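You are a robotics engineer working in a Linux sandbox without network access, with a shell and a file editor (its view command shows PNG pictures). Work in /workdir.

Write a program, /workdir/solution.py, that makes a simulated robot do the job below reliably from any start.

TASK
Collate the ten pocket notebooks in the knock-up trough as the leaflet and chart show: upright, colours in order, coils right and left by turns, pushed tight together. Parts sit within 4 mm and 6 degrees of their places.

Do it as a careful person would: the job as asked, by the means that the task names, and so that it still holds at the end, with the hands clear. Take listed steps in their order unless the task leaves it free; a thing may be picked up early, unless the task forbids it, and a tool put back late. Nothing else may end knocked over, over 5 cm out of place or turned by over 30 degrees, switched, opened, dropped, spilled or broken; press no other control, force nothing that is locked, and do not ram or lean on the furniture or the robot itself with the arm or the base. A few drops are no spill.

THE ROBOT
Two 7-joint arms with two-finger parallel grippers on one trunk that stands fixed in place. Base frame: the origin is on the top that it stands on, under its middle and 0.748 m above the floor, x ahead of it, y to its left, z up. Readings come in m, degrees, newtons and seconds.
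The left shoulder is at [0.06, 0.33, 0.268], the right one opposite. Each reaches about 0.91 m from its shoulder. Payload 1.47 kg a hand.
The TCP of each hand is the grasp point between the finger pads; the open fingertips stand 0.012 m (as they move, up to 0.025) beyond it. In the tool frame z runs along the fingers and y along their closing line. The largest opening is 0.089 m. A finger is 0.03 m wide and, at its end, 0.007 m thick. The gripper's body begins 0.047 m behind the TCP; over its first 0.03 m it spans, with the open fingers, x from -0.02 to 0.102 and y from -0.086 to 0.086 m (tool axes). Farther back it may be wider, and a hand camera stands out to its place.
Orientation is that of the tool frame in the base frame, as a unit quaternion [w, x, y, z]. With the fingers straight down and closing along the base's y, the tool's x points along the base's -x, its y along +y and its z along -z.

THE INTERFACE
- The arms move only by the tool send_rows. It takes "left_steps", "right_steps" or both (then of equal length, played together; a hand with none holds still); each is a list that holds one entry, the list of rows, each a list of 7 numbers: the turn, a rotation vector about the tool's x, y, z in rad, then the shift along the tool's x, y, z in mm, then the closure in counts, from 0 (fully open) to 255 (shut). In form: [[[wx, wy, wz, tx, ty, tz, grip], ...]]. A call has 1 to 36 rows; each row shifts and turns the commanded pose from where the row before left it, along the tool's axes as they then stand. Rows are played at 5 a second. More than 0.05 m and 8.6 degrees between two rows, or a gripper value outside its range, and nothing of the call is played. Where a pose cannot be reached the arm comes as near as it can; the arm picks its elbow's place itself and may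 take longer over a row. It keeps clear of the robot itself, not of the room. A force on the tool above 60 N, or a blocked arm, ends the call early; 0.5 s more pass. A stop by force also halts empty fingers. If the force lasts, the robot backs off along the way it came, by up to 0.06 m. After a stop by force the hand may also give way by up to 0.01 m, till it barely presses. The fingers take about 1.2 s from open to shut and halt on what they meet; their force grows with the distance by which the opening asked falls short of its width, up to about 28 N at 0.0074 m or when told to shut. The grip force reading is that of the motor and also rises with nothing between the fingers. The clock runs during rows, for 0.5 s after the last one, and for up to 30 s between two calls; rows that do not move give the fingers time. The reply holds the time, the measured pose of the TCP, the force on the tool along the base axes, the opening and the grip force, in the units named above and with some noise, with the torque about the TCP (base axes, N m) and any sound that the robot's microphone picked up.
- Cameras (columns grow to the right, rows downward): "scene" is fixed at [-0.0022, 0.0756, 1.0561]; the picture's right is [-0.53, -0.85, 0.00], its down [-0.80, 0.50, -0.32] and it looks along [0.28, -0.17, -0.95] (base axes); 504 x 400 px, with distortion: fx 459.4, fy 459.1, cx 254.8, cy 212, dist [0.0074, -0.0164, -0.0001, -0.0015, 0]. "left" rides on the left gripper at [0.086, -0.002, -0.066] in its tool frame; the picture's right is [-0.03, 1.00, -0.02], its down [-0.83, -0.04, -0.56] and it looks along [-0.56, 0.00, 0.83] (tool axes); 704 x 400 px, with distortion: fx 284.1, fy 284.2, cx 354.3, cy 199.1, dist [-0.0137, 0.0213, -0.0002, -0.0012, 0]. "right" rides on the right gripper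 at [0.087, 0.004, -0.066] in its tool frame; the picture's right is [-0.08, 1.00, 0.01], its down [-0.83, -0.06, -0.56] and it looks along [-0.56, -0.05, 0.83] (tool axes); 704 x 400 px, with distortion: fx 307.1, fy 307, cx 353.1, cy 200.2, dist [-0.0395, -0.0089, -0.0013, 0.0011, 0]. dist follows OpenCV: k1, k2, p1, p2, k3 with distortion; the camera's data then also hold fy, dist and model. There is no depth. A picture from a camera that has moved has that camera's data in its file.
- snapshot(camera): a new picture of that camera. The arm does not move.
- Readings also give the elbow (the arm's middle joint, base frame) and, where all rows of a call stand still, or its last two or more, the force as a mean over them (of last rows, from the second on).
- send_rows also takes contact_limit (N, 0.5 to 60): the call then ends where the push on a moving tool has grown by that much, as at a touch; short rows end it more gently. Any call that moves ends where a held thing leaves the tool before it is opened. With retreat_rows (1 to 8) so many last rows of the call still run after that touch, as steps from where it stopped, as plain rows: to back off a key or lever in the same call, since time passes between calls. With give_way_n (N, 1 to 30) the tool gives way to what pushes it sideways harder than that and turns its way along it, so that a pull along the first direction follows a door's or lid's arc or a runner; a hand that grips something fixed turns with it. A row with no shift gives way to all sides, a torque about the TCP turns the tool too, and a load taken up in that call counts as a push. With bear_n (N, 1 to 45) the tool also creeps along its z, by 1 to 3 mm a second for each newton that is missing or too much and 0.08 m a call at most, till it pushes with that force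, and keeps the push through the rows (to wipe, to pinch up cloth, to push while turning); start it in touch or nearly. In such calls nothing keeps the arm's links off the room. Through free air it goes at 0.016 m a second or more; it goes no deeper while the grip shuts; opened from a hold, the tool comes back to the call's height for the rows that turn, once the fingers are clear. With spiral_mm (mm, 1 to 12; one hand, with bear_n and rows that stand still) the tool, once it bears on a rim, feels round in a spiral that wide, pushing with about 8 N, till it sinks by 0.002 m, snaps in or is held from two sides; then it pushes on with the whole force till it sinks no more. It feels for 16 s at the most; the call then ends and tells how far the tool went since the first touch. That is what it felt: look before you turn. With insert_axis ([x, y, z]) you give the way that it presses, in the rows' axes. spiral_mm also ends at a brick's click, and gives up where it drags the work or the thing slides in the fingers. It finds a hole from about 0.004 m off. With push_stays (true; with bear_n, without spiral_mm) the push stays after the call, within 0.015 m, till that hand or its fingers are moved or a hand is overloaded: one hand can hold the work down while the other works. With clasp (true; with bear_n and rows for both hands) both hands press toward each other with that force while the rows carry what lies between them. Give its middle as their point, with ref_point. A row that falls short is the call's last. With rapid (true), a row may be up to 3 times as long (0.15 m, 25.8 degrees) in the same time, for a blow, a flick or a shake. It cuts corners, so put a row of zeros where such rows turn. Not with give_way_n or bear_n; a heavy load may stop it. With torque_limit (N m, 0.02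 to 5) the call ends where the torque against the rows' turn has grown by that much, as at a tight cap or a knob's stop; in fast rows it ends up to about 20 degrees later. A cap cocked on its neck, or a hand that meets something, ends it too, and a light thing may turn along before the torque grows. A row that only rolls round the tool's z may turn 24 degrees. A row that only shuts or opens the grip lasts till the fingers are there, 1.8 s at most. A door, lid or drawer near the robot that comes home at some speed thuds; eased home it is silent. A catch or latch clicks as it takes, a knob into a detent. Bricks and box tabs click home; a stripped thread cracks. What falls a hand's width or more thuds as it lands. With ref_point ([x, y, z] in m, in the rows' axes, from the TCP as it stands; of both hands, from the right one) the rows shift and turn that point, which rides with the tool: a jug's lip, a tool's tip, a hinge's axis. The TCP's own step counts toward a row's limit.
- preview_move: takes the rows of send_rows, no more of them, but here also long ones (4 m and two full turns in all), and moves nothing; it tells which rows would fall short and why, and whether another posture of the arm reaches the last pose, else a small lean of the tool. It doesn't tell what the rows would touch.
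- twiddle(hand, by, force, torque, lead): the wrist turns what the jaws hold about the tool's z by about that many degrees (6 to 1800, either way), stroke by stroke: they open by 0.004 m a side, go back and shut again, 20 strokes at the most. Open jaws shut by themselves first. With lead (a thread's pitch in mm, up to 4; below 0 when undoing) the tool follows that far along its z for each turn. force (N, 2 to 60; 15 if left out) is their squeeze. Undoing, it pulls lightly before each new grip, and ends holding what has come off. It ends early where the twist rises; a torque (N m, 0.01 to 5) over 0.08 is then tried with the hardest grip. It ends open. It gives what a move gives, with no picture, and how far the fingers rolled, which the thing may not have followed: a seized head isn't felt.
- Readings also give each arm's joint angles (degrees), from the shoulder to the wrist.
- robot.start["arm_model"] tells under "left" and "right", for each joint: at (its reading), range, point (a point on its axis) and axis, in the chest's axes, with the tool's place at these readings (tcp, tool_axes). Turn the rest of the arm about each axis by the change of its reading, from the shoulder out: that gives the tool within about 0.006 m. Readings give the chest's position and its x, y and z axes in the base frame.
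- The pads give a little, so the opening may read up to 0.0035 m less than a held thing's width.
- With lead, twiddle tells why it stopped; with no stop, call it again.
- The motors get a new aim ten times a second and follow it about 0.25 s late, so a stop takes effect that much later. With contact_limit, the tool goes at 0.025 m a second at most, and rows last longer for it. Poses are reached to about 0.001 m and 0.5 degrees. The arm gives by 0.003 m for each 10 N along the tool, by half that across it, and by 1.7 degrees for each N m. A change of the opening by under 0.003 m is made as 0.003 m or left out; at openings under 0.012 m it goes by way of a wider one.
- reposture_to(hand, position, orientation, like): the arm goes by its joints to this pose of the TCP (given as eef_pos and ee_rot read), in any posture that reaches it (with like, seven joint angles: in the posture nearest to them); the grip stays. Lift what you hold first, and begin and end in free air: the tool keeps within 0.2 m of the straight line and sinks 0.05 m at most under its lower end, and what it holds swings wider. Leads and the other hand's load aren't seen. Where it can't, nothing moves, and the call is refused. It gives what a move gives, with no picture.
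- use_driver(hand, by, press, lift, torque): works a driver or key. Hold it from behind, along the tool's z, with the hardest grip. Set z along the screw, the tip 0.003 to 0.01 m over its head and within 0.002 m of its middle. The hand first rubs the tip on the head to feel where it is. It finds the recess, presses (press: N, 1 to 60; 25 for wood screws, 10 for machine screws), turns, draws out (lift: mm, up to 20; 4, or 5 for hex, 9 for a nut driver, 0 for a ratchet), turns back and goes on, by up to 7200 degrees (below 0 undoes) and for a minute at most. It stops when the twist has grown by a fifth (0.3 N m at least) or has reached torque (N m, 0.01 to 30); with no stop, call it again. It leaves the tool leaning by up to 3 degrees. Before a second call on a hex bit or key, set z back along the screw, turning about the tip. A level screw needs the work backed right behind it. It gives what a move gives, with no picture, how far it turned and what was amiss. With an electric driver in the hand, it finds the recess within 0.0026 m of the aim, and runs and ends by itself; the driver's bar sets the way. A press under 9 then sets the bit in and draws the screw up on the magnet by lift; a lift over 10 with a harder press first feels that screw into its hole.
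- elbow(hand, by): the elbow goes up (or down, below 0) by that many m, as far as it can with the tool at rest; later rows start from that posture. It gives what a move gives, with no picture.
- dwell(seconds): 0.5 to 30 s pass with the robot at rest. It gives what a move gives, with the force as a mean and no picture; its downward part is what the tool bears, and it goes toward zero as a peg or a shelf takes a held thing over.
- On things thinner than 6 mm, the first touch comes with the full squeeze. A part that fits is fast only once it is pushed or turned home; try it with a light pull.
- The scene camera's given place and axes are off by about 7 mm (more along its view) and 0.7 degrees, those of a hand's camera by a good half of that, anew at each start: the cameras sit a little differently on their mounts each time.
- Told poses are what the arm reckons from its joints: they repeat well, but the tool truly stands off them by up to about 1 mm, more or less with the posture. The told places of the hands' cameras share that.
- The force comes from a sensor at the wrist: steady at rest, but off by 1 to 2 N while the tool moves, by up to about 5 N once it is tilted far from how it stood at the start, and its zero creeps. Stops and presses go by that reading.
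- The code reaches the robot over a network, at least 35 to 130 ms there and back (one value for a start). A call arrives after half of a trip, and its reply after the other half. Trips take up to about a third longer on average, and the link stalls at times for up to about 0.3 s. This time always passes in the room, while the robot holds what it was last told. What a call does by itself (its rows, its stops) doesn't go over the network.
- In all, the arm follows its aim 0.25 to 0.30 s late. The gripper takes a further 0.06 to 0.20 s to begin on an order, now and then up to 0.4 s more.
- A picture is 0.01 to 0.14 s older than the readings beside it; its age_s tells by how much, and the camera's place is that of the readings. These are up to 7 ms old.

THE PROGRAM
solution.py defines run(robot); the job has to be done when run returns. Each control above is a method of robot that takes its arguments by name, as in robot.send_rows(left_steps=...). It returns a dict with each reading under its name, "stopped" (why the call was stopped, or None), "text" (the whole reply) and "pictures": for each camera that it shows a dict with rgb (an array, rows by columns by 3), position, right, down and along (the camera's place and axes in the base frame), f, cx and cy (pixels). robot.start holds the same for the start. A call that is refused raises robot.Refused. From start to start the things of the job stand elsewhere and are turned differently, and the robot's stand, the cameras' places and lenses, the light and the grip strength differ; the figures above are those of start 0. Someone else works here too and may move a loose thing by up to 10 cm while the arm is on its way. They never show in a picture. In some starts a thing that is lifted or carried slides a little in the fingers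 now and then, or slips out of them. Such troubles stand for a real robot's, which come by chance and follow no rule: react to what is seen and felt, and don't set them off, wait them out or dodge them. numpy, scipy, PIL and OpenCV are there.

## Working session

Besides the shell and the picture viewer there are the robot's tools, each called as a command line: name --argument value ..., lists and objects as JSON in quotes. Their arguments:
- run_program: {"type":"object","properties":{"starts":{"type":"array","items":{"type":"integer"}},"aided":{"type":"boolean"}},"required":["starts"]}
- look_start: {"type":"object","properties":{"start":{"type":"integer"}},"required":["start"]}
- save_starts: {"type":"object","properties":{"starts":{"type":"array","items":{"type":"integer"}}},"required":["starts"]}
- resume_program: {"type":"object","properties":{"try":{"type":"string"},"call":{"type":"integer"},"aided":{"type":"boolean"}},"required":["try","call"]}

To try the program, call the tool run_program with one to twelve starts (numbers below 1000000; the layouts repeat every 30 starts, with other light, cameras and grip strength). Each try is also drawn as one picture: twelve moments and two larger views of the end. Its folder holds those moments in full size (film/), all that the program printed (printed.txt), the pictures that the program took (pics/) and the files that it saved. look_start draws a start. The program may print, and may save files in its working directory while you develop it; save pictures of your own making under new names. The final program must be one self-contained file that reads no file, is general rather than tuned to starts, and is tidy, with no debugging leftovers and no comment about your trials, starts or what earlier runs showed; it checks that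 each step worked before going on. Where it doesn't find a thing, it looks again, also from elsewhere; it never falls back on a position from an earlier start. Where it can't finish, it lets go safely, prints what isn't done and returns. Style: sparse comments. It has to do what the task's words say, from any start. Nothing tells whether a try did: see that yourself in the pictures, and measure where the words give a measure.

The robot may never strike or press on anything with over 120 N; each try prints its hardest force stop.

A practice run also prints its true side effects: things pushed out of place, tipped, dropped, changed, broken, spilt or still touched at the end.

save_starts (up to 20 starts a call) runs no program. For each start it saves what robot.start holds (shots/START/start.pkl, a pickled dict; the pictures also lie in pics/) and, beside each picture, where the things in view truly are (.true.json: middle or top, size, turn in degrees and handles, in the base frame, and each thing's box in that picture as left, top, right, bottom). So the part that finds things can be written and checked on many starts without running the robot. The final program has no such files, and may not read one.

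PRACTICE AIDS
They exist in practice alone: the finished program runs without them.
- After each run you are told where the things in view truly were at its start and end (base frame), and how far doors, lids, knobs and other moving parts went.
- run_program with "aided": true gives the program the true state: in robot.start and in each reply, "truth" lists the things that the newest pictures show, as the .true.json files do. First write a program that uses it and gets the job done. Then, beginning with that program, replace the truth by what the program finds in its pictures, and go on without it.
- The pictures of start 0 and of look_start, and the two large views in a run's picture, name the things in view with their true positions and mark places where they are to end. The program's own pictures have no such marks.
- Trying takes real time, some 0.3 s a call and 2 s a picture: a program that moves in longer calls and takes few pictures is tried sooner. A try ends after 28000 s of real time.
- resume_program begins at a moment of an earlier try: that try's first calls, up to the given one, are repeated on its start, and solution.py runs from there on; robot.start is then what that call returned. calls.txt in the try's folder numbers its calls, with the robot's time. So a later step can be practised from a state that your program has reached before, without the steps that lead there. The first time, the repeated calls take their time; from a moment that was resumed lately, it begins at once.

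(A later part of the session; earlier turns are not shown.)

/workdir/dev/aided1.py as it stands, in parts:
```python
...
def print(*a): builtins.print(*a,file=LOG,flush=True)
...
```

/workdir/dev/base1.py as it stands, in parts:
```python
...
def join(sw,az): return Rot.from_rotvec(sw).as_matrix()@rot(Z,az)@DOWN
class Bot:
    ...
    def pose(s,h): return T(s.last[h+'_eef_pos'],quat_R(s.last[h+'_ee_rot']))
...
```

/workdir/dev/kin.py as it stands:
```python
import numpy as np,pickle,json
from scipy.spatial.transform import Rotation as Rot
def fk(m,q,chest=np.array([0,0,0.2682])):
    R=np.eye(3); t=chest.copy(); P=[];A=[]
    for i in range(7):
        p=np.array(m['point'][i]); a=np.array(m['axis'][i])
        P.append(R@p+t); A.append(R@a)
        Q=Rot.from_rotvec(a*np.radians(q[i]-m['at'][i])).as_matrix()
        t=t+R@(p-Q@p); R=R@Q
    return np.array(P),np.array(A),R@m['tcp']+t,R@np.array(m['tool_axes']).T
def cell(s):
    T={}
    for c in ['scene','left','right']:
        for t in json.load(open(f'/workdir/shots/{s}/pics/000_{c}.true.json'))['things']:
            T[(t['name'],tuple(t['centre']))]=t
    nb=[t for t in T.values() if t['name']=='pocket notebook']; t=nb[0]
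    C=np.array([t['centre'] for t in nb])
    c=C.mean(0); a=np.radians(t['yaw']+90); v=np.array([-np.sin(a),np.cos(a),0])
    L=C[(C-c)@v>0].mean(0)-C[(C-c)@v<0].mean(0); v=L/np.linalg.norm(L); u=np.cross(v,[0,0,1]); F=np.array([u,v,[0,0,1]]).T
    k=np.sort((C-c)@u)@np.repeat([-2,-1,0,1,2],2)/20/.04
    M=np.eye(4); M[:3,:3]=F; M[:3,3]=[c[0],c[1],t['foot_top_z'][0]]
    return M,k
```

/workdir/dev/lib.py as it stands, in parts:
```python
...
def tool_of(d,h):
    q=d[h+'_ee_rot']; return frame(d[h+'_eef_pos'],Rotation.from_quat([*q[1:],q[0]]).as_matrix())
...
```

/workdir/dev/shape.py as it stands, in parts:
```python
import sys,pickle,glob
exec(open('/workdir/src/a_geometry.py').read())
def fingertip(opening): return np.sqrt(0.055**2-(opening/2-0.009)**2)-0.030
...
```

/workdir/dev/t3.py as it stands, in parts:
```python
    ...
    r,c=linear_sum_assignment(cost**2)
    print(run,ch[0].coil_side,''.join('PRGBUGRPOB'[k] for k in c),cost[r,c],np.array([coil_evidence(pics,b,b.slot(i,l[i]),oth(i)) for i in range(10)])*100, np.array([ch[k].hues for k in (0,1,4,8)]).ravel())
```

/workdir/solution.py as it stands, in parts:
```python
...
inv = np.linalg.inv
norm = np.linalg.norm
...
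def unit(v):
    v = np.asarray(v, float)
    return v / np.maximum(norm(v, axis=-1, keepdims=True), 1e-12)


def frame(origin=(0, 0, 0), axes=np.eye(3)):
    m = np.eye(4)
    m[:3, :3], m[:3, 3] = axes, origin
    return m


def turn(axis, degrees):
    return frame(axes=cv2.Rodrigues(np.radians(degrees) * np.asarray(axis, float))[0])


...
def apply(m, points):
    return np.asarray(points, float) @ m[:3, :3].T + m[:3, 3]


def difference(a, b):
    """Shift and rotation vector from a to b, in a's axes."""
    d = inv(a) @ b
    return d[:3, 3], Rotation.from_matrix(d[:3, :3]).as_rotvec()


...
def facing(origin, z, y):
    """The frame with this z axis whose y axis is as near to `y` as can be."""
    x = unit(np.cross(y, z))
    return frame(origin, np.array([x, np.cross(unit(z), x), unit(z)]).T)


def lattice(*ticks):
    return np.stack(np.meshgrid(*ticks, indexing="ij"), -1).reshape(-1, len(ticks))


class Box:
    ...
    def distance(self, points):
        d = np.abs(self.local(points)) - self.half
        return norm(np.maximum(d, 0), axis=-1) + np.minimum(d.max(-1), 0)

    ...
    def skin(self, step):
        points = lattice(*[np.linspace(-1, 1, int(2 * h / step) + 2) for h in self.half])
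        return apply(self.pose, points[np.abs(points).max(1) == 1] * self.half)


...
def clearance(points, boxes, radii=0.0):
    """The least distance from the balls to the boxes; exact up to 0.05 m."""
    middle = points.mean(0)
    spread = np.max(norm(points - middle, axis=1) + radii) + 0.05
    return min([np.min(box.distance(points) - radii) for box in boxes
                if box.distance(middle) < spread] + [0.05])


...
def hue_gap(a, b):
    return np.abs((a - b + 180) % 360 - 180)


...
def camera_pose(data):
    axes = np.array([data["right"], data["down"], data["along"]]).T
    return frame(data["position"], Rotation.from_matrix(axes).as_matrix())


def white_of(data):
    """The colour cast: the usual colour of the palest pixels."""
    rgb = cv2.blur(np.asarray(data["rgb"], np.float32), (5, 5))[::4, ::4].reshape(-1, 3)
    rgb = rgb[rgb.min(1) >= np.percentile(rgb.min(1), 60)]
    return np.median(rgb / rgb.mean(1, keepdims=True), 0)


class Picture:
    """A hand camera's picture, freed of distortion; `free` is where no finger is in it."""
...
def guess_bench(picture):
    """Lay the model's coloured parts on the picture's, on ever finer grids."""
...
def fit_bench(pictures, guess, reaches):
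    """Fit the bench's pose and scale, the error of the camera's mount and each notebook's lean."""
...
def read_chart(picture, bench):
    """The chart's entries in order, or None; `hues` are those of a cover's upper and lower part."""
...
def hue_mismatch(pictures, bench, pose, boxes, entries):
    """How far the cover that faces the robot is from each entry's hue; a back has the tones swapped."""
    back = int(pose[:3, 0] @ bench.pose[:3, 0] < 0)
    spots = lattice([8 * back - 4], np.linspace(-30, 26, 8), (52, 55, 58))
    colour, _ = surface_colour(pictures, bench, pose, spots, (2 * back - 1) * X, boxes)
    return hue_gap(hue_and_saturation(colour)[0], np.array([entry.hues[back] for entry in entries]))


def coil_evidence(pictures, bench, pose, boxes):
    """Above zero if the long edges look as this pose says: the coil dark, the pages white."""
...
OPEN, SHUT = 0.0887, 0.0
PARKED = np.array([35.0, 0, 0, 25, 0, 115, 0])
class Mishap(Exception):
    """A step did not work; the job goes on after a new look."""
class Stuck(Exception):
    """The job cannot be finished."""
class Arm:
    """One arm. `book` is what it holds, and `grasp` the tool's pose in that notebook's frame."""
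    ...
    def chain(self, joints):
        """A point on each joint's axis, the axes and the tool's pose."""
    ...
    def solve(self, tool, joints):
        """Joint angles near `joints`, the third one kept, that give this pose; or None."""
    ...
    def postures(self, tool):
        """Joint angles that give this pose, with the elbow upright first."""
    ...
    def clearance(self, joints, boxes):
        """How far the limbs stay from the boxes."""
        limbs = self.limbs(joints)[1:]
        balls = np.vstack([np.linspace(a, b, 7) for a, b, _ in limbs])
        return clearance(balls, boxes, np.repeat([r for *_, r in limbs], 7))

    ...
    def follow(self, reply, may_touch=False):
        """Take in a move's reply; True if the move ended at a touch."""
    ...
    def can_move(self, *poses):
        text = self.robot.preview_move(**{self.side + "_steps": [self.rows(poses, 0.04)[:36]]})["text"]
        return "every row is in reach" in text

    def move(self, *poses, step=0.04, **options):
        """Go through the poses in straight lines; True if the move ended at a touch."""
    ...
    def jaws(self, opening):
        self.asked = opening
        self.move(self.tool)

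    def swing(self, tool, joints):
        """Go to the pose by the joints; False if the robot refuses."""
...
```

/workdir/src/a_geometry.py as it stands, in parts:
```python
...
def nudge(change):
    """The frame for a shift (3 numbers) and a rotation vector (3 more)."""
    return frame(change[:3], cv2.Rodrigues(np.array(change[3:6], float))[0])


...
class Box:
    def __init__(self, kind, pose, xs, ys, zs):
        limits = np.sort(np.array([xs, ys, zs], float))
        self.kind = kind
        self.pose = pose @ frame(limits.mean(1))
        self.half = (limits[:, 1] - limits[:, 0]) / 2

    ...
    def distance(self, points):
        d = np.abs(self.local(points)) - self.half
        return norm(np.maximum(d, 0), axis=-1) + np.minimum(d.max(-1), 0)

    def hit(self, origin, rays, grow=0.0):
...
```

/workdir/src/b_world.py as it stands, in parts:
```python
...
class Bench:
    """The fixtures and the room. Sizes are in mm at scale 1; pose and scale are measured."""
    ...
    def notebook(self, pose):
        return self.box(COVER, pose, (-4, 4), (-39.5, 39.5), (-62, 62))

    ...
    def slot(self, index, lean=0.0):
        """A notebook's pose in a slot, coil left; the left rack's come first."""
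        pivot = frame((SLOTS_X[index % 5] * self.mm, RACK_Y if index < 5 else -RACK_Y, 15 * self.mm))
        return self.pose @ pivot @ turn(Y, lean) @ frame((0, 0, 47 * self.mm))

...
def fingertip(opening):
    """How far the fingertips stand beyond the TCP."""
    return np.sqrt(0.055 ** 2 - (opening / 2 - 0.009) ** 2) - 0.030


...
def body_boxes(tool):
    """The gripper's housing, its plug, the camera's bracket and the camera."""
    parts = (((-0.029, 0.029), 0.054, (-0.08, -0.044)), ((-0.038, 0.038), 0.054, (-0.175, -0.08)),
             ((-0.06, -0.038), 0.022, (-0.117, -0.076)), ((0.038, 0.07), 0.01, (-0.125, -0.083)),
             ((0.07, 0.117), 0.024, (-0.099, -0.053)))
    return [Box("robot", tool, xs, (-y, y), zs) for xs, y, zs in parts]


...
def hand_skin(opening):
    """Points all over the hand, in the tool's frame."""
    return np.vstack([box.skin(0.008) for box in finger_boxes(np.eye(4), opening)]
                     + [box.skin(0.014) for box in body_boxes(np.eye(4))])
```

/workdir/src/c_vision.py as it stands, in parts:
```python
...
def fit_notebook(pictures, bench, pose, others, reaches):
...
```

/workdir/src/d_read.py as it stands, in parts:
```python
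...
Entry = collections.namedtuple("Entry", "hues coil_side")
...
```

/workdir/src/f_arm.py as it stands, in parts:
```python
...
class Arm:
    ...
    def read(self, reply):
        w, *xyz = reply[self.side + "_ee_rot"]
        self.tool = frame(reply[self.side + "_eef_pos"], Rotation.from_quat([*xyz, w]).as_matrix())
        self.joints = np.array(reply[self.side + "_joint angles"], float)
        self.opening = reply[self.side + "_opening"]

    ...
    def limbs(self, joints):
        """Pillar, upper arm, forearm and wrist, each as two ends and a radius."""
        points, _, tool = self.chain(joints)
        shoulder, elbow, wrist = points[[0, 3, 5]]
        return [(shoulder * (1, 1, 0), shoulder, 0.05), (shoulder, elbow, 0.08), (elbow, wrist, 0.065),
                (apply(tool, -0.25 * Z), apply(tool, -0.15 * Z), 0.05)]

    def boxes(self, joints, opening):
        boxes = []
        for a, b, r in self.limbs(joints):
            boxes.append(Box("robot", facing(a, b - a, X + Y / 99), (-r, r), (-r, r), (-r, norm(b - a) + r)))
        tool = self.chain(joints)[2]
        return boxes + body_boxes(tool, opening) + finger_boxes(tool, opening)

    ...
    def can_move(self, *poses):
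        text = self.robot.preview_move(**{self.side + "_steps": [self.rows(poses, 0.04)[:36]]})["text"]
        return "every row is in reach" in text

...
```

```bash
cd /workdir; sed -i 's/((0.07, 0.117), 0.024, (-0.099, -0.053))/((0.07, 0.122), 0.024, (-0.099, -0.051))/' src/b_world.py
cat > src/g_plan.py <<'E'
# ---------------------------------------------------------------- planning moves

Grasp = collections.namedtuple("Grasp", "cost tool width opening")
MAST = Box("robot", np.eye(4), (-0.15, 0.03), (-0.035, 0.035), (0, 0.9))


def grasps_for(bench):
    """Ways to hold a notebook, best first: by the covers at its rim, or across its width."""
    book, grasps = bench.notebook(np.eye(4)), []
    rim = [(y, z) for y, z in lattice((-1, 0, 1), (-1, -0.5, 0, 0.5, 1)) if y or abs(z) == 1]
    for lean, flip in itertools.product(range(-165, 181, 15), (1, -1)):
        for (y, z), inset, opening in itertools.product(rim, (0.012, 0.003), (0.0227, 0.015)):
            pad = (0, y, z) * (book.half - inset)
            tool = facing(pad, apply(turn(X, lean), -Z), flip * X) @ frame(-0.014 * Z)
            if book.distance(apply(tool, -0.022 * Z)) > 0:
                cost = abs(lean) / 45 + abs(y) + 1 - z + (inset < 0.01) + (opening < 0.02) / 2
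                grasps.append(Grasp(cost, tool, bench.thick, opening))
        approach = apply(turn(Y, lean), -Z)
        for z, beyond in itertools.product((-0.04, -0.02, 0, 0.02), (0.008, -0.0018)):
            if abs(approach[0]) > (0.45 if beyond > 0 else 0.95):
                depth = np.sign(approach[0]) * (book.half[0] + beyond - 0.015 * abs(approach[2]))
                tool = facing((depth, 0, z), approach, flip * Y) @ frame(-fingertip(bench.wide - 0.002) * Z)
                cost = 4 + abs(approach[2]) + abs(z + 0.005) * 20 + (beyond < 0)
                grasps.append(Grasp(cost, tool, bench.wide, min(OPEN, bench.wide + 0.012)))
    return sorted([g for g in grasps if clearance(apply(g.tool, hand_skin(g.opening)), [book]) > 0.0005],
                  key=lambda g: g.cost)


class Notebook:
    """`sure` is False while it may lie elsewhere than at `pose`."""

    def __init__(self, pose, hues):
        self.pose, self.hues, self.sure = pose, hues, True


class Workplace:
    """What is known of the bench, and how the arms get about without touching it."""

    def __init__(self, robot):
        self.robot = robot
        self.right, self.left = Arm(robot, "right"), Arm(robot, "left")
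        self.bench, self.books = None, []
        self.mount_error, self.white = np.eye(4), None

    def other(self, arm):
        return self.left if arm is self.right else self.right

    def things(self, *but):
        books = [self.bench.notebook(book.pose) for book in self.books if book.sure and book not in but]
        return self.bench.fixtures + self.bench.room + books

    def obstacles(self, arm, *but):
        other = self.other(arm)
        return self.things(arm.book, *but) + other.boxes(other.joints, other.opening) + [MAST]

    def hand_room(self, tool, opening, boxes):
        return clearance(apply(tool, hand_skin(round(opening, 3))), boxes)

    def load_room(self, pose, boxes):
        return clearance(self.bench.notebook(pose).skin(0.009), boxes)

    def room_at(self, arm, joints, boxes):
        tool = arm.chain(joints)[2]
        all_boxes = boxes + arm.boxes(joints, arm.opening)[:1]
        load = self.load_room(tool @ inv(arm.grasp), all_boxes) if arm.book else 1
        return min(arm.clearance(joints, boxes), self.hand_room(tool, arm.opening, all_boxes), load)

    def swings_clear(self, arm, stops):
        boxes = self.obstacles(arm)
        return all(self.room_at(arm, joints, boxes) > 0.006 for a, b in zip(stops, stops[1:])
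                   for joints in np.linspace(a, b, int(norm((b - a) * (3, 3, 3, 3, 2, 2, 1)) / 10) + 2)[1:])

    def go(self, arm, tool, joints):
        """Swing to a pose through free air, if need be by way of higher ones. False if there is no way."""
        def raised(joints):
            higher = arm.solve(frame(0.1 * Z) @ arm.chain(joints)[2], joints)
            return [] if higher is None else [higher]

        up, down = raised(arm.joints), raised(joints)
        for detour in ([], down, up, up + down, up + [PARKED] + down):
            if (self.swings_clear(arm, [arm.joints, *detour, joints])
                    and all(arm.swing(arm.chain(stop)[2], stop) for stop in detour) and arm.swing(tool, joints)):
                return True
        return False

    def postures_along(self, arm, way, boxes):
        """Postures at the way's first pose from which the arm can follow the rest."""
        for first in arm.postures(way[0]):
            stops = [arm.solve(tool, first) for tool in way]
            if all(stop is not None and np.abs(stop - first).max() < 70 and arm.clearance(stop, boxes) > 0.012
                   for stop in stops):
                yield first

    def get_ready(self, arm, way):
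        """Go to the way's first pose so that the rest can follow."""
        return any(self.go(arm, way[0], joints) and arm.can_move(*way[1:])
                   for joints in self.postures_along(arm, way, self.obstacles(arm)))

    def park(self, arm):
        tool = arm.chain(PARKED)[2]
        if norm(arm.tool - tool) > 0.05 and not (self.bench and self.go(arm, tool, PARKED)):
            arm.move(frame(max(0.3 - arm.tool[2, 3], 0) * Z) @ arm.tool)
            arm.swing(tool, PARKED)

    def snapshot(self):
        data = self.robot.snapshot(camera="right")["pictures"]["right"]
        if self.white is None:
            self.white = white_of(data)
        return Picture(data, camera_pose(data) @ inv(self.right.camera), self.right.opening,
                       self.mount_error, self.white)

    def look(self, eye, at, downs=(X, Y, -X, -Y)):
        """A list with the right hand's picture from `eye`, or an empty one. All in the bench's frame."""
        arm, options = self.right, []
        for down in downs:
            tool = self.bench.pose @ facing(eye, np.subtract(at, eye), down) @ inv(arm.camera)
            options += [(np.abs(joints - arm.joints).max() + 3 * abs(joints[2]) + 200 * tool[2, 2], tool, joints)
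                        for joints in arm.postures(tool)]
        for _, tool, joints in sorted(options, key=lambda option: option[0]):
            if self.go(arm, tool, joints):
                return [self.snapshot()]
        return []


E
cat > src/h_job.py <<'E'
# ---------------------------------------------------------------- the job

OVERVIEWS = [((0.14, -0.04, 0.46), (0.38, -0.04, 0)), ((0.16, -0.14, 0.52), (0.38, -0.18, 0)),
             ((0.18, 0.04, 0.52), (0.38, 0.12, 0))]
SURVEY = [((-0.14, 0, 0.33), (0.05, 0, 0.05), [X]), ((0, 0.26, 0.32), (0, 0.07, 0.04), [-Y]),
          ((0, 0, 0.33), (0, -0.1, 0.05), [-Y]), ((0.04, 0, 0.34), (0, 0, 0.05), [-X]),
          ((0, -0.08, 0.32), (0, 0.11, 0.04), [Y])]
CHART_EYES = [(0.03, -0.08, 0.41), (0, -0.2, 0.46), (-0.03, 0, 0.42), (0.08, -0.22, 0.5)]


class Job(Workplace):
    def __init__(self, robot):
        super().__init__(robot)
        self.chart, self.pack, self.grasps = None, [], []
        self.tight = False

    def find_bench(self):
        arm = self.right
        for eye, at in OVERVIEWS:
            tool = facing(eye, np.subtract(at, eye), X) @ inv(arm.camera)
            if not any(arm.swing(tool, joints) for joints in arm.postures(tool)):
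                continue
            pictures = [self.snapshot()]
            bench, _, _, support = fit_bench(pictures, guess_bench(pictures[0]), (8, 6, 4, 4))
            if support < 0.6:
                continue
            self.bench = bench
            pictures += sum((self.look(*view) for view in SURVEY), [])
            self.bench, self.mount_error, leans, support = fit_bench(pictures, bench, (12, 8, 6, 4, 4, 3, 2, 2))
            if support > 0.7 and len(pictures) > 2:
                self.grasps = grasps_for(self.bench)
                return pictures, [self.bench.slot(i, lean) for i, lean in enumerate(leans)]
        raise Stuck("the racks and the trough were not found")

    def survey(self):
        self.park(self.left)
        pictures, poses = self.find_bench()
        self.books = [Notebook(pose, None) for pose in poses]
        charts = (read_chart(picture, self.bench) for eye in CHART_EYES
                  for picture in self.look(eye, (0.27, -0.225, 0.215), [Z]))
        self.chart = next(filter(None, charts), None)
        if not self.chart:
            raise Stuck("the chart could not be read")
        mismatch = []
        for book in self.books:
            if coil_evidence(pictures, self.bench, book.pose, self.things(book)) < 0:
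                book.pose = book.pose @ turn(Z, 180)
            mismatch.append(hue_mismatch(pictures, self.bench, book.pose, self.things(book), self.chart))
        for book, index in zip(self.books, linear_sum_assignment(np.square(mismatch))[1]):
            book.hues = self.chart[index].hues

    def place(self, index, **options):
        return self.bench.place(index, self.chart[index].coil_side, **options)

    def way_down(self, grasp):
        """The tool's way into the trough, leaning off the pack to leave room for a finger."""
        seat = self.place(len(self.pack), lean=8, gap=0.003)
        return [seat @ frame(height * Z) @ grasp for height in (self.bench.high + 0.025, 0.075, 0)]

    def can_insert(self, arm, grasp):
        way, boxes = self.way_down(grasp), self.things(*(book for book in self.books if book not in self.pack))
        return (abs(grasp[0, 1]) > 0.9 and self.hand_room(way[-1], self.bench.thick, boxes) > 0.002
                and any(True for _ in self.postures_along(arm, way, boxes + [MAST])))

    def way_in(self, tool, grasp, boxes, book):
        """The empty hand's way from free air to a grasp, or None."""
        if min(self.hand_room(tool, opening, boxes) for opening in (grasp.opening, grasp.width)) < 0.001:
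            return None
        boxes, way = boxes + [self.bench.notebook(book.pose)], [tool]
        for step in range(14):
            way.append(frame(0.015 * unit((step > 2) * Z - tool[:3, 2])) @ way[-1])
            room = self.hand_room(way[-1], grasp.opening, boxes)
            if room < 0.001:
                return None
            if room > 0.02 and step > 2:
                return [way[-1], way[3], tool]
        return None

    def way_up(self, tool, grasp, boxes, book):
        """The way on which a grasped notebook comes free and rises above all else, or None."""
        lowest = apply(inv(self.bench.pose), self.bench.notebook(book.pose).skin(1))[:, 2].min()
        at_rest = min(self.load_room(book.pose, boxes), 0)
        for direction in (Z, unit(Z - tool[:3, 2]), -tool[:3, 2], unit(Z - 2 * self.bench.pose[:3, 0])):
            out = 0.045 * direction
            top = out + max(self.bench.high + 0.025 - lowest - out[2], 0.01) * Z
            shifts = map(frame, [*np.linspace(0, out, 5)[1:], *np.linspace(out, top, 7)[1:]])
            if all(self.hand_room(shift @ tool, grasp.width, boxes) > 0.001
                   and self.load_room(shift @ book.pose, boxes) > at_rest - 0.002 for shift in shifts):
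                return [frame(out) @ tool, frame(top) @ tool]
        return None

    def pick(self, book):
        """Take the notebook with the best grasp in reach and lift it; the arm, or None."""
        for direct, arm in itertools.product((True, False), (self.right, self.left)):
            boxes = self.things(book) + [MAST] + [a.boxes(a.joints, OPEN)[0] for a in (self.right, self.left)]
            for grasp in self.grasps:
                tool = book.pose @ grasp.tool
                way_in = self.way_in(tool, grasp, boxes, book)
                way_up = way_in and self.way_up(tool, grasp, boxes, book)
                if not way_up or direct != self.can_insert(arm, grasp.tool):
                    continue
                self.park(self.other(arm))
                if self.get_ready(arm, way_in + way_up):
                    self.grip(arm, book, grasp, way_in)
                    arm.move(way_up[0], step=0.012)
                    arm.move(way_up[1])
                    return arm
        return None

    def grip(self, arm, book, grasp, way):
        if arm.asked != grasp.opening:
            arm.jaws(grasp.opening)
        arm.move(way[1])
        arm.move(way[2], contact_limit=8)
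        if norm(difference(way[2], arm.tool)[0]) < 0.004:
            arm.jaws(SHUT)
            if -0.005 < arm.opening - grasp.width < 0.0035:
                arm.book, arm.grasp = book, grasp.tool
                return
            arm.jaws(grasp.opening)
        arm.move(way[1], way[0], step=0.015)
        raise Mishap("a grasp missed")

    def insert(self, arm):
        """Stand the held notebook against the pack; False if it will not go in."""
        way = self.way_down(arm.grasp)
        self.park(self.other(arm))
        if not (self.can_insert(arm, arm.grasp) and self.get_ready(arm, way)):
            return False
        inward, across, _ = self.bench.trough[:3, :3].T
        up = unit(way[0][:3, 3] - way[2][:3, 3])
        for aside in (0, 0.005, -0.005):
            arm.move(frame(aside * across) @ way[1])
            arm.move(frame(aside * across - 0.005 * up) @ way[2], contact_limit=4)
            if (arm.tool - way[2])[:3, 3] @ up < 0.028:
                break
        else:
            arm.move(way[0])
            return False
        arm.move(frame(0.004 * inward + 0.001 * up) @ arm.tool, step=0.002)
        arm.jaws(0.015)
        arm.book.pose, arm.book = self.place(len(self.pack)), None
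        arm.move(arm.tool @ frame(-0.04 * Z), step=0.008)
        arm.move(frame(0.05 * Z) @ arm.tool)
        return True

    def is_at(self, book, index):
        shift, spin = difference(self.place(index), book.pose)
        return np.all(np.abs(shift) < (0.003, 0.0035, 0.004)) and np.degrees(norm(spin)) < 4

    def collate_next(self):
        index = len(self.pack)
        wanted = [book for book in self.books if book not in self.pack
                  and hue_gap(book.hues, self.chart[index].hues).max() < 8]
        book = wanted[-1]
        arm = self.pick(book)
        if not arm:
            raise Stuck("no grasp")
        if not self.insert(arm):
            raise Stuck("no insert")
        side = np.sign(self.right.tool[:3, 0] @ self.bench.pose[:3, 1])
        self.park(self.left)
        middle = apply(inv(self.bench.pose), book.pose[:3, 3])
        pictures = self.look(middle + (-0.085, 0.09 * side, 0.2), middle + 0.02 * Z)
        book.pose, support = fit_notebook(pictures, self.bench, book.pose, self.things(book), (5, 4, 3, 2, 2))
        log("placed", index, np.concatenate(difference(self.place(index), book.pose)) * 1000, support)
        book.pose = self.place(index)
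        self.pack.append(book)

    def push_tight(self):
        """Press on the front cover with the shut fingers."""
        arm, trough = self.right, self.bench.trough
        spot = (-len(self.pack) * self.bench.thick, 0, 0.4 * self.bench.high)
        boxes = self.obstacles(arm, self.pack[-1])
        for lean, closing in itertools.product((40, 50), (X, -X, Y, -Y)):
            tool = trough @ facing(spot, apply(turn(Y, -lean), -Z), closing) @ frame(-fingertip(SHUT) * Z)
            overlap = apply(inv(trough) @ tool, hand_skin(SHUT))[:, 0].max() - spot[0]
            way = [frame(trough[:3, :3] @ (x - overlap, 0, z)) @ tool for x, z in ((-0.02, 0.08), (-0.02, 0), (0.006, 0))]
            if min(self.hand_room(pose, SHUT, boxes) for pose in way[:2]) > 0.003 and self.get_ready(arm, way):
                arm.jaws(SHUT)
                touched = arm.move(way[1], way[2], step=0.004, contact_limit=6)
                slack = (way[2] - arm.tool)[:3, 3] @ trough[:3, 0] - 0.006
                log("push", lean, closing, touched, slack)
                arm.move(way[1], way[0], step=0.015)
                return touched and slack < 0.003
        return False


def run(robot):
    job = Job(robot)
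    job.survey()
    while len(job.pack) < 10:
        job.collate_next()
    job.push_tight()
    job.park(job.right)
E
cat > dev/harness.py <<'E'


# ======== dev harness
import pickle, time, traceback
np.set_printoptions(suppress=True, precision=1, linewidth=220)
LOG = open('log.txt', 'w')
def log(*a): print(*a, file=LOG, flush=True)
JOB = []
class Proxy:
    def __init__(s, r): s.r = r; s.start = r.start; s.Refused = r.Refused; s.n = 0; s.k = 0; s.truth = None
    def __getattr__(s, name):
        def call(**k):
            s.k += 1
            try: r = getattr(s.r, name)(**k)
            except s.Refused as e:
                log(s.k, name, k.get('hand'), np.round(k.get('like', 0)), 'REFUSED', str(e)[:150]); raise
            h = k.get('hand') or ('left' if 'left_steps' in k else 'right')
            if name == 'snapshot':
                j = JOB[0]; s.truth = r.get('truth')
                st = dict(data=r['pictures']['right'], truth=s.truth, camera=j.right.camera, opening=j.right.opening, E=j.mount_error, white=j.white,
                          bench=j.bench and (j.bench.pose, j.bench.scale), books=[(b.pose, b.hues, b.sure) for b in j.books], pack=[j.books.index(b) for b in j.pack],
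                          chart=j.chart and [tuple(e) for e in j.chart], joints=(j.right.joints, j.left.joints))
                pickle.dump(st, open(f's{s.n}.pkl', 'wb')); log(s.k, 'snap', s.n); s.n += 1
            elif name == 'preview_move':
                if 'every row' not in r['text']: log(s.k, 'preview', r['text'][:200])
            else:
                j = JOB[0]; p = np.array(r[h + '_eef_pos']); p = apply(inv(j.bench.pose), p) if j.bench else p
                log(s.k, name[:6], h[0], r['time'], (p * 1000).round(), np.round(r[h + '_joint angles']), 'F', r[h + '_ft_force'], 'o', r[h + '_opening'], (r['stopped'] or '')[:90])
            return r
        return call
_init = Job.__init__
def init(s, r): _init(s, r); JOB.append(s)
Job.__init__ = init
_run = run
def after_drop(j):
    j.right.asked = j.left.asked = 0.0227
    j.right.move(frame(max(0.25 - j.right.tool[2, 3], 0) * Z) @ j.right.tool)
    for v in SURVEY: j.look(*v)
def run(robot):
    t = time.process_time()
    try: _run(Proxy(robot))
    except Mishap as e:
        log('MISHAP', e); print('MISHAP', e); after_drop(JOB[0])
    log('cpu', time.process_time() - t)
E
cat > build.sh <<'E'
cd /workdir; cat src/*.py "$@" > solution.py; python3 -m py_compile solution.py && wc -l solution.py
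E
sh build.sh dev/harness.py
```

```text
977 solution.py
```

run_program --starts '[0,25]' --aided true

```text
start 0: the program crashed; ended at 11 s after 4 calls; force stops 0; side effects: none; picture: runs/010_start0/film.png
truly, at the start (base frame, m): pocket notebook middle [0.308, 0.08, 0.066], turned -97.0 degrees; pocket notebook middle [0.348, 0.076, 0.066], turned -97.0 degrees; pocket notebook middle [0.389, 0.071, 0.066], turned -97.0 degrees; pocket notebook middle [0.227, 0.09, 0.066], turned -97.0 degrees; pocket notebook middle [0.181, -0.308, 0.066], turned -97.0 degrees; pocket notebook middle [0.222, -0.312, 0.066], turned -97.0 degrees; pocket notebook middle [0.262, -0.317, 0.066], turned -97.0 degrees; pocket notebook middle [0.303, -0.322, 0.066], turned -97.0 degrees; pocket notebook middle [0.267, 0.085, 0.066], turned -97.0 degrees; pocket notebook middle [0.344, -0.326, 0.066], turned -97.0 degrees; collating chart middle [0.525, -0.372, 0.196], turned -97.0 degrees; leaflet middle [0.573, 0.045, 0.201], turned -97.0 degrees
truly, at the end (base frame, m): pocket notebook middle [0.308, 0.08, 0.066], turned -97.0 degrees; pocket notebook middle [0.348, 0.076, 0.066], turned -97.0 degrees; pocket notebook middle [0.389, 0.071, 0.066], turned -97.0 degrees; pocket notebook middle [0.227, 0.09, 0.066], turned -97.0 degrees; pocket notebook middle [0.181, -0.308, 0.066], turned -97.0 degrees; pocket notebook middle [0.222, -0.312, 0.066], turned -97.0 degrees; pocket notebook middle [0.262, -0.317, 0.066], turned -97.0 degrees; pocket notebook middle [0.303, -0.322, 0.066], turned -97.0 degrees; pocket notebook middle [0.267, 0.085, 0.066], turned -97.0 degrees; pocket notebook middle [0.344, -0.326, 0.066], turned -97.0 degrees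; leaflet middle [0.573, 0.045, 0.201], turned -97.0 degrees
Traceback (most recent call last):
  File "solution.py", line 974, in run
    try: _run(Proxy(robot))
         ~~~~^^^^^^^^^^^^^^
  File "solution.py", line 929, in run
    job.survey()
    ~~~~~~~~~~^^
  File "solution.py", line 775, in survey
    pictures, poses = self.find_bench()
                      ~~~~~~~~~~~~~~~^^
  File "solution.py", line 766, in find_bench
    pictures += sum((self.look(*view) for view in SURVEY), [])
                ~~~^^^^^^^^^^^^^^^^^^^^^^^^^^^^^^^^^^^^^^^^^^^
  File "solution.py", line 766, in <genexpr>
    pictures += sum((self.look(*view) for view in SURVEY), [])
                     ~~~~~~~~~^^^^^^^
  File "solution.py", line 734, in look
    if self.go(arm, tool, joints):
       ~~~~~~~^^^^^^^^^^^^^^^^^^^
  File "solution.py", line 695, in go
    if (self.swings_clear(arm, [arm.joints, *detour, joints])
        ~~~~~~~~~~~~~~~~~^^^^^^^^^^^^^^^^^^^^^^^^^^^^^^^^^^^^
  File "solution.py", line 683, in swings_clear
    boxes = self.obstacles(arm)
  File "solution.py", line 668, in obstacles
    return self.things(arm.book, *but) + other.boxes(other.joints, other.opening) + [MAST]
                                         ~~~~~~~~~~~^^^^^^^^^^^^^^^^^^^^^^^^^^^^^
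  File "solution.py", line 560, in boxes
    return boxes + body_boxes(tool, opening) + finger_boxes(tool, opening)
                   ~~~~~~~~~~^^^^^^^^^^^^^^^
TypeError: body_boxes() takes 1 positional argument but 2 were given

start 25: the program crashed; ended at 7 s after 4 calls; force stops 0; side effects: none; picture: runs/010_start25/film.png
truly, at the start (base frame, m): pocket notebook middle [0.144, 0.161, 0.069], turned -54.0 degrees; pocket notebook middle [0.176, 0.184, 0.069], turned -54.0 degrees; pocket notebook middle [0.208, 0.208, 0.069], turned -54.0 degrees; pocket notebook middle [0.08, 0.113, 0.069], turned -54.0 degrees; pocket notebook middle [0.317, -0.209, 0.069], turned -54.0 degrees; pocket notebook middle [0.349, -0.185, 0.069], turned -54.0 degrees; pocket notebook middle [0.381, -0.162, 0.069], turned -54.0 degrees; pocket notebook middle [0.414, -0.138, 0.069], turned -54.0 degrees; pocket notebook middle [0.112, 0.137, 0.069], turned -54.0 degrees; pocket notebook middle [0.446, -0.114, 0.069], turned -54.0 degrees; leaflet middle [0.367, 0.315, 0.203], turned -53.0 degrees; collating chart middle [0.606, -0.02, 0.202], turned -52.0 degrees
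truly, at the end (base frame, m): pocket notebook middle [0.144, 0.161, 0.069], turned -54.0 degrees; pocket notebook middle [0.176, 0.184, 0.069], turned -54.0 degrees; pocket notebook middle [0.208, 0.208, 0.069], turned -54.0 degrees; pocket notebook middle [0.08, 0.113, 0.069], turned -54.0 degrees; pocket notebook middle [0.317, -0.209, 0.069], turned -54.0 degrees; pocket notebook middle [0.349, -0.185, 0.069], turned -54.0 degrees; pocket notebook middle [0.381, -0.162, 0.069], turned -54.0 degrees; pocket notebook middle [0.414, -0.138, 0.069], turned -54.0 degrees; pocket notebook middle [0.112, 0.137, 0.069], turned -54.0 degrees; pocket notebook middle [0.446, -0.114, 0.069], turned -54.0 degrees; leaflet middle [0.367, 0.315, 0.203], turned -53.0 degrees; collating chart middle [0.606, -0.02, 0.202], turned -52.0 degrees
Traceback (most recent call last):
  File "solution.py", line 974, in run
    try: _run(Proxy(robot))
         ~~~~^^^^^^^^^^^^^^
  File "solution.py", line 929, in run
    job.survey()
    ~~~~~~~~~~^^
  File "solution.py", line 775, in survey
    pictures, poses = self.find_bench()
                      ~~~~~~~~~~~~~~~^^
  File "solution.py", line 766, in find_bench
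    pictures += sum((self.look(*view) for view in SURVEY), [])
                ~~~^^^^^^^^^^^^^^^^^^^^^^^^^^^^^^^^^^^^^^^^^^^
  File "solution.py", line 766, in <genexpr>
    pictures += sum((self.look(*view) for view in SURVEY), [])
                     ~~~~~~~~~^^^^^^^
  File "solution.py", line 734, in look
    if self.go(arm, tool, joints):
       ~~~~~~~^^^^^^^^^^^^^^^^^^^
  File "solution.py", line 695, in go
    if (self.swings_clear(arm, [arm.joints, *detour, joints])
        ~~~~~~~~~~~~~~~~~^^^^^^^^^^^^^^^^^^^^^^^^^^^^^^^^^^^^
  File "solution.py", line 683, in swings_clear
    boxes = self.obstacles(arm)
  File "solution.py", line 668, in obstacles
    return self.things(arm.book, *but) + other.boxes(other.joints, other.opening) + [MAST]
                                         ~~~~~~~~~~~^^^^^^^^^^^^^^^^^^^^^^^^^^^^^
  File "solution.py", line 560, in boxes
    return boxes + body_boxes(tool, opening) + finger_boxes(tool, opening)
                   ~~~~~~~~~~^^^^^^^^^^^^^^^
TypeError: body_boxes() takes 1 positional argument but 2 were given
```

```bash
cd /workdir; sed -i 's/body_boxes(tool, opening) + finger/body_boxes(tool) + finger/' src/f_arm.py
cat > dev/fake.py <<'E'
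import lib
from lib import *
import kin,time
LOGS=[]
lib.log=lambda *a:LOGS.append(a)
HUES=dict(P=(333,336),R=(355,356),G=(135,135),B=(208,205),U=(320,285),O=(50,32))
class Fake:
    class Refused(Exception): pass
    def __init__(s,n):
        s.start=pickle.load(open(f'shots/{n}/start.pkl','rb')); s.st=dict(s.start); s.A={h:Arm(s,h) for h in ('left','right')}; s.t=0; s.swings=[]; s.width=0.008
    def put(s,h,T,q,stopped=None):
        x=Rotation.from_matrix(T[:3,:3]).as_quat(); s.st.update({h+'_eef_pos':T[:3,3],h+'_ee_rot':[x[3],*x[:3]],h+'_joint angles':q,'stopped':stopped}); return dict(s.st)
    def reposture_to(s,hand,position,orientation,like):
        q0=np.array(s.st[hand+'_joint angles']); s.t+=np.abs(like-q0).max()/48+.7; s.swings.append((hand,q0,np.array(like)))
        return s.put(hand,frame(position,Rotation.from_quat([*orientation[1:],orientation[0]]).as_matrix()),like)
    def preview_move(s,**k): return {'text':'every row is in reach'}
    def dwell(s,**k): return dict(s.st,stopped=None)
    def send_rows(s,left_steps=None,right_steps=None,**k):
        h='left' if left_steps else 'right'; T=tool_of(s.st,h); q=s.st[h+'_joint angles']
        for r in (left_steps or right_steps)[0]:
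            T=T@nudge([*np.array(r[3:6])/1000,*r[:3]]); s.t+=.2
        q=s.A[h].solve(T,q); assert q is not None,'rows out of reach'
        s.st[h+'_opening']=s.width if r[6]==255 else float(np.interp(r[6],(0,100,150,190,220,255),(OPEN,.054,.0369,.0227,.012,0)))
        return s.put(h,T,q)
def fake_job(n):
    r=Fake(n); j=Job(r); C,s=kin.cell(n); j.snapshot=lambda:None
    g=j.grip
    def grip(arm,book,grasp,way): r.width=grasp.width; LOGS.append(('grip',arm.side,round(grasp.cost,1))); return g(arm,book,grasp,way)
    j.grip=grip
    j.park(j.left); e,a=OVERVIEWS[0]; T=facing(e,np.subtract(a,e),X)@inv(j.right.camera); j.right.swing(T,next(j.right.postures(T)))
    j.bench=Bench(C,s); j.grasps=grasps_for(j.bench)
    j.books=[Notebook(j.bench.slot(i,1.6),np.array(HUES[c],float)) for i,c in enumerate('BOPRGUGRPB')]
    j.chart=[Entry(np.array(HUES[c],float),1 if i%2 else -1) for i,c in enumerate('PRGBUGRPOB')]
    return r,j
E
cat > dev/t5.py <<'E'
from fake import *
from multiprocessing import Pool
lib.fit_notebook=lambda p,b,pose,o,r:(pose,1)
def one(n):
    LOGS.clear(); t=time.time(); r,j=fake_job(n); first=[]
    for h,a,b in r.swings:
        arm=getattr(j,h); first.append(min(j.room_at(arm,q,j.things()+[MAST]) for q in np.linspace(a,b,30))*1000)
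    v=[len(j.look(*x)) for x in SURVEY]+[len(j.look(CHART_EYES[0],(0.27,-0.225,0.215),[Z]))]
    try:
        while len(j.pack)<10: j.collate_next()
        j.push_tight(); j.park(j.right); e=''
    except (Stuck,AssertionError) as x: e=str(x)+str(len(j.pack))
    return f"{n} {np.round(first)} {''.join(map(str,v))} {' '.join(l[1][0]+str(l[2]).rstrip('0.') for l in LOGS if l[0]=='grip')} {[l[1] for l in LOGS if l[0]=='push']} {len(r.swings)} {round(r.t)} cpu {round(time.time()-t)} {e}"
with Pool(2) as p:
    for x in p.imap(one,[int(a) for a in sys.argv[1:]] or range(30)): print(x)
E
time python3 dev/t5.py
```

```text
0 [50. 50.] 111111 r r r0.3 r r1.3 r r r r r [40] 40 171 cpu 5 
1 [50. 50.] 111111 r r r r r r r r r r [40] 40 182 cpu 8 
2 [50. 50.] 111111 r r r r r r r r r r [40] 40 165 cpu 3 
3 [50. 50.] 111111 r r r r r r r r r r [40] 40 166 cpu 3 
4 [18. 50.] 101111 r r r r r r r r r r [40] 39 171 cpu 6 
5 [50. 50.] 111111 r r r r r r r r r r [40] 40 184 cpu 10 
6 [50. 50.] 111111 r r r r r0.3 r r r r r [40] 40 165 cpu 3 
7 [36. 50.] 111111 r r r r r r r r r0.3 r0.3 [40] 40 170 cpu 5 
8 [50. 50.] 111111 r r r r r1.3 r r r r r [40] 40 175 cpu 4 
9 [36. 50.] 111111 r r r r r r r r0.3 r0.3 r0.3 [40] 44 184 cpu 6 
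10 [50. 50.] 111111 r r r r r0.3 r r r r r0.3 [40] 40 182 cpu 9 
11 [50. 50.] 111111 r r r r r r r r r r [40] 40 169 cpu 4 
12 [50. 50.] 111111 r r r0.3 r r1.3 r r r r r [40] 40 169 cpu 4 
13 [24. 50.] 111111 r r r r r r r r r r [40] 40 187 cpu 10 
14 [23. 50.] 101111 r r r r r r0.3 r0.3 r0.3 r0.3 r1.3 [40] 39 167 cpu 10 
15 [50. 50.] 111111 r r r r r r r r r0.3 r0.3 [40] 40 167 cpu 5 
16 [50. 50.] 101111 r r r r r r r r0.3 r1.3 r1.3 [40] 40 166 cpu 8 
17 [22. 50.] 111111 r r r r r r r r0.3 r0.3 r0.3 [40] 40 176 cpu 7 
18 [31. 50.] 101111 r r r r r r r r0.3 r0.3 r0.3 [40] 45 185 cpu 8 
19 [50. 50.] 111111 r r r r r r r r r r [40] 40 163 cpu 3 
20 [50. 50.] 101111 r r r r r r r r0.3 r0.3 r0.3 [40] 39 179 cpu 7 
21 [34. 50.] 111111 r r r r r r r r r r [40] 40 167 cpu 3 
22 [50. 50.] 111111 r r r r r r r r r r [40] 40 185 cpu 10 
23 [50. 50.] 111111 r r r r r r r r r r [40] 40 184 cpu 9 
24 [50. 50.] 111111 r r r r r r r r r r0.3 [40] 40 169 cpu 5 
25 [12. 50.] 101111 r r r r r r0.3 r0.3 r0.3 r0.3 [] 32 134 cpu 9 no insert8
26 [15. 50.] 101111 r r r r r r r r0.3 r0.3 r0.3 [40] 39 170 cpu 7 
27 [50. 50.] 111111 r r r r r r r r r r [40] 40 171 cpu 3 
28 [50. 50.] 111111 r r r r r r r r r r [40] 40 187 cpu 10 
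29 [50. 50.] 111111 r r r r r r r r r r [40] 40 183 cpu 9 
real	1m39.204s
user	3m15.744s
sys	0m0.132s
```

```bash
cd /workdir; python3 - <<'E'
import re
def sub(f,*pairs):
    s=open(f).read()
    for a,b in zip(pairs[::2],pairs[1::2]):
        assert a in s,(f,a); s=s.replace(a,b)
    open(f,'w').write(s)
open('dev/ed.py','w').write('''def sub(f,*pairs):
    import glob
    f=glob.glob('/workdir/src/'+f+'_*.py')[0] if len(f)==1 else f
    s=open(f).read()
    for a,b in zip(pairs[::2],pairs[1::2]):
        if isinstance(a,tuple):
            i=s.index(a[0]); j=s.index(a[1],i+1) if a[1] else len(s); s=s[:i]+b+s[j:]
        else:
            assert a in s,(f,a); s=s.replace(a,b)
    open(f,'w').write(s)
''')
sub('src/a_geometry.py',"pose, xs, ys, zs):","pose, xs, ys, zs, padding=0.0):","        self.kind = kind\n","        self.kind, self.padding = kind, padding\n","np.minimum(d.max(-1), 0)\n","np.minimum(d.max(-1), 0) - self.padding\n")
sub('src/f_arm.py','''        boxes = []
        for a, b, r in self.limbs(joints):
            boxes.append(Box("robot", facing(a, b - a, X + Y / 99), (-r, r), (-r, r), (-r, norm(b - a) + r)))
''','''        boxes = [Box("robot", facing(a, b - a, X + Y / 99), (0, 0), (0, 0), (0, norm(b - a)), radius)
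                 for a, b, radius in self.limbs(joints)]
''')
sub('src/g_plan.py',"        return all(self.room_at(arm, joints, boxes) > 0.006 for","        margin = min(0.01, 0.7 * self.room_at(arm, stops[0], boxes) - 0.001)\n        return all(self.room_at(arm, joints, boxes) > margin for")
sub('src/g_plan.py',"margin = min(0.01, 0.7 * self.room_at(arm, stops[0], boxes) - 0.001)","margin = min(0.01, self.room_at(arm, stops[0], boxes) - 0.002)")
sub('src/h_job.py',"((0, 0.26, 0.32), (0, 0.07, 0.04), [-Y])","((0.03, 0.2, 0.33), (0, 0.04, 0.04), [-Y])",
"[a.boxes(a.joints, OPEN)[0] for a in (self.right, self.left)]","arm.boxes(PARKED, OPEN)[:1] + self.other(arm).boxes(PARKED, OPEN)")
E
time python3 dev/t5.py 0 8 12 14 16 25 26 9
```

```text
0 [50. 50.] 111111 r r r0.3 r r1.3 r r r r r [40] 40 170 cpu 5 
8 [50. 50.] 111111 r r r r r1.3 r r r r r [40] 40 174 cpu 5 
12 [50. 50.] 111111 r r r0.3 r r1.3 r r r r r [40] 40 168 cpu 5 
14 [23. 50.] 111111 r r r r r r r0.3 r0.3 r0.3 r1.3 [40] 40 163 cpu 4 
16 [50. 50.] 111111 r r r r r r r r r0.3 r0.3 [40] 40 171 cpu 4 
25 [12. 50.] 111111 r r r r r r r0.3 r r0.3 r1.3 [40] 40 170 cpu 5 
26 [15. 50.] 111111 r r r r r r r r r0.3 r0.3 [40] 40 172 cpu 5 
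9 [36. 50.] 111111 r r r r r r r r r0.3 r0.3 [40] 46 186 cpu 5 
real	0m19.254s
user	0m36.683s
sys	0m0.081s
```

```bash
cd /workdir; python3 - <<'E'
import sys; sys.path.insert(0,'dev')
from ed import sub
sub('h',("    def pick(","    def grip("),'''    def pick_plans(self, book, must_fit_trough):
        """Arm, grasp, way in and way up for each grasp that looks possible, best first."""
        boxes = {arm: self.things(book) + [MAST] + arm.boxes(PARKED, OPEN)[:1] + self.other(arm).boxes(PARKED, OPEN)
                 for arm in (self.right, self.left)}
        for arm, grasp in sorted(itertools.product(boxes, self.grasps),
                                 key=lambda pair: pair[1].cost + 0.45 * (pair[0] is self.left)):
            tool = book.pose @ grasp.tool
            way_in = self.way_in(tool, grasp, boxes[arm], book)
            way_up = way_in and self.way_up(tool, grasp, boxes[arm], book)
            if (way_up and any(True for _ in self.postures_along(arm, way_in + way_up, self.things(book)))
                    and must_fit_trough == self.can_insert(arm, grasp.tool)):
                yield arm, grasp, way_in, way_up

    def pick(self, book):
        """Take the notebook and lift it; the arm that has it, or None."""
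        for arm, grasp, way_in, way_up in itertools.chain(self.pick_plans(book, True), self.pick_plans(book, False)):
            self.park(self.other(arm))
            arm.jaws(grasp.opening)
            if self.get_ready(arm, way_in + way_up):
                self.grip(arm, book, grasp, way_in)
                arm.move(way_up[0], step=0.012)
                arm.move(way_up[1])
                return arm
        return None

''',"        if arm.asked != grasp.opening:\n            arm.jaws(grasp.opening)\n","")
sub('f',"        self.asked = opening\n        self.move(self.tool)\n","        if opening != self.asked:\n            self.asked = opening\n            self.move(self.tool)\n")
E
python3 dev/t5.py 0 8 12 14 25 9; sh build.sh dev/harness.py
```

```text
0 [50. 50.] 111111 r r r0.3 r r1.3 r r r r r [40] 40 170 cpu 5 
8 [50. 50.] 111111 r r r r r1.3 r r r r r [40] 40 174 cpu 5 
12 [50. 50.] 111111 r r r0.3 r r1.3 r r r r r [40] 40 168 cpu 5 
14 [23. 50.] 111111 r r r r r r r0.3 r0.3 r0.3 l0.3 [40] 44 183 cpu 5 
25 [12. 50.] 111111 r r r r r r r0.3 r r0.3 l0.3 [40] 42 182 cpu 5 
9 [36. 50.] 111111 r r r r r r r r r0.3 r0.3 [40] 46 186 cpu 5 
983 solution.py
```

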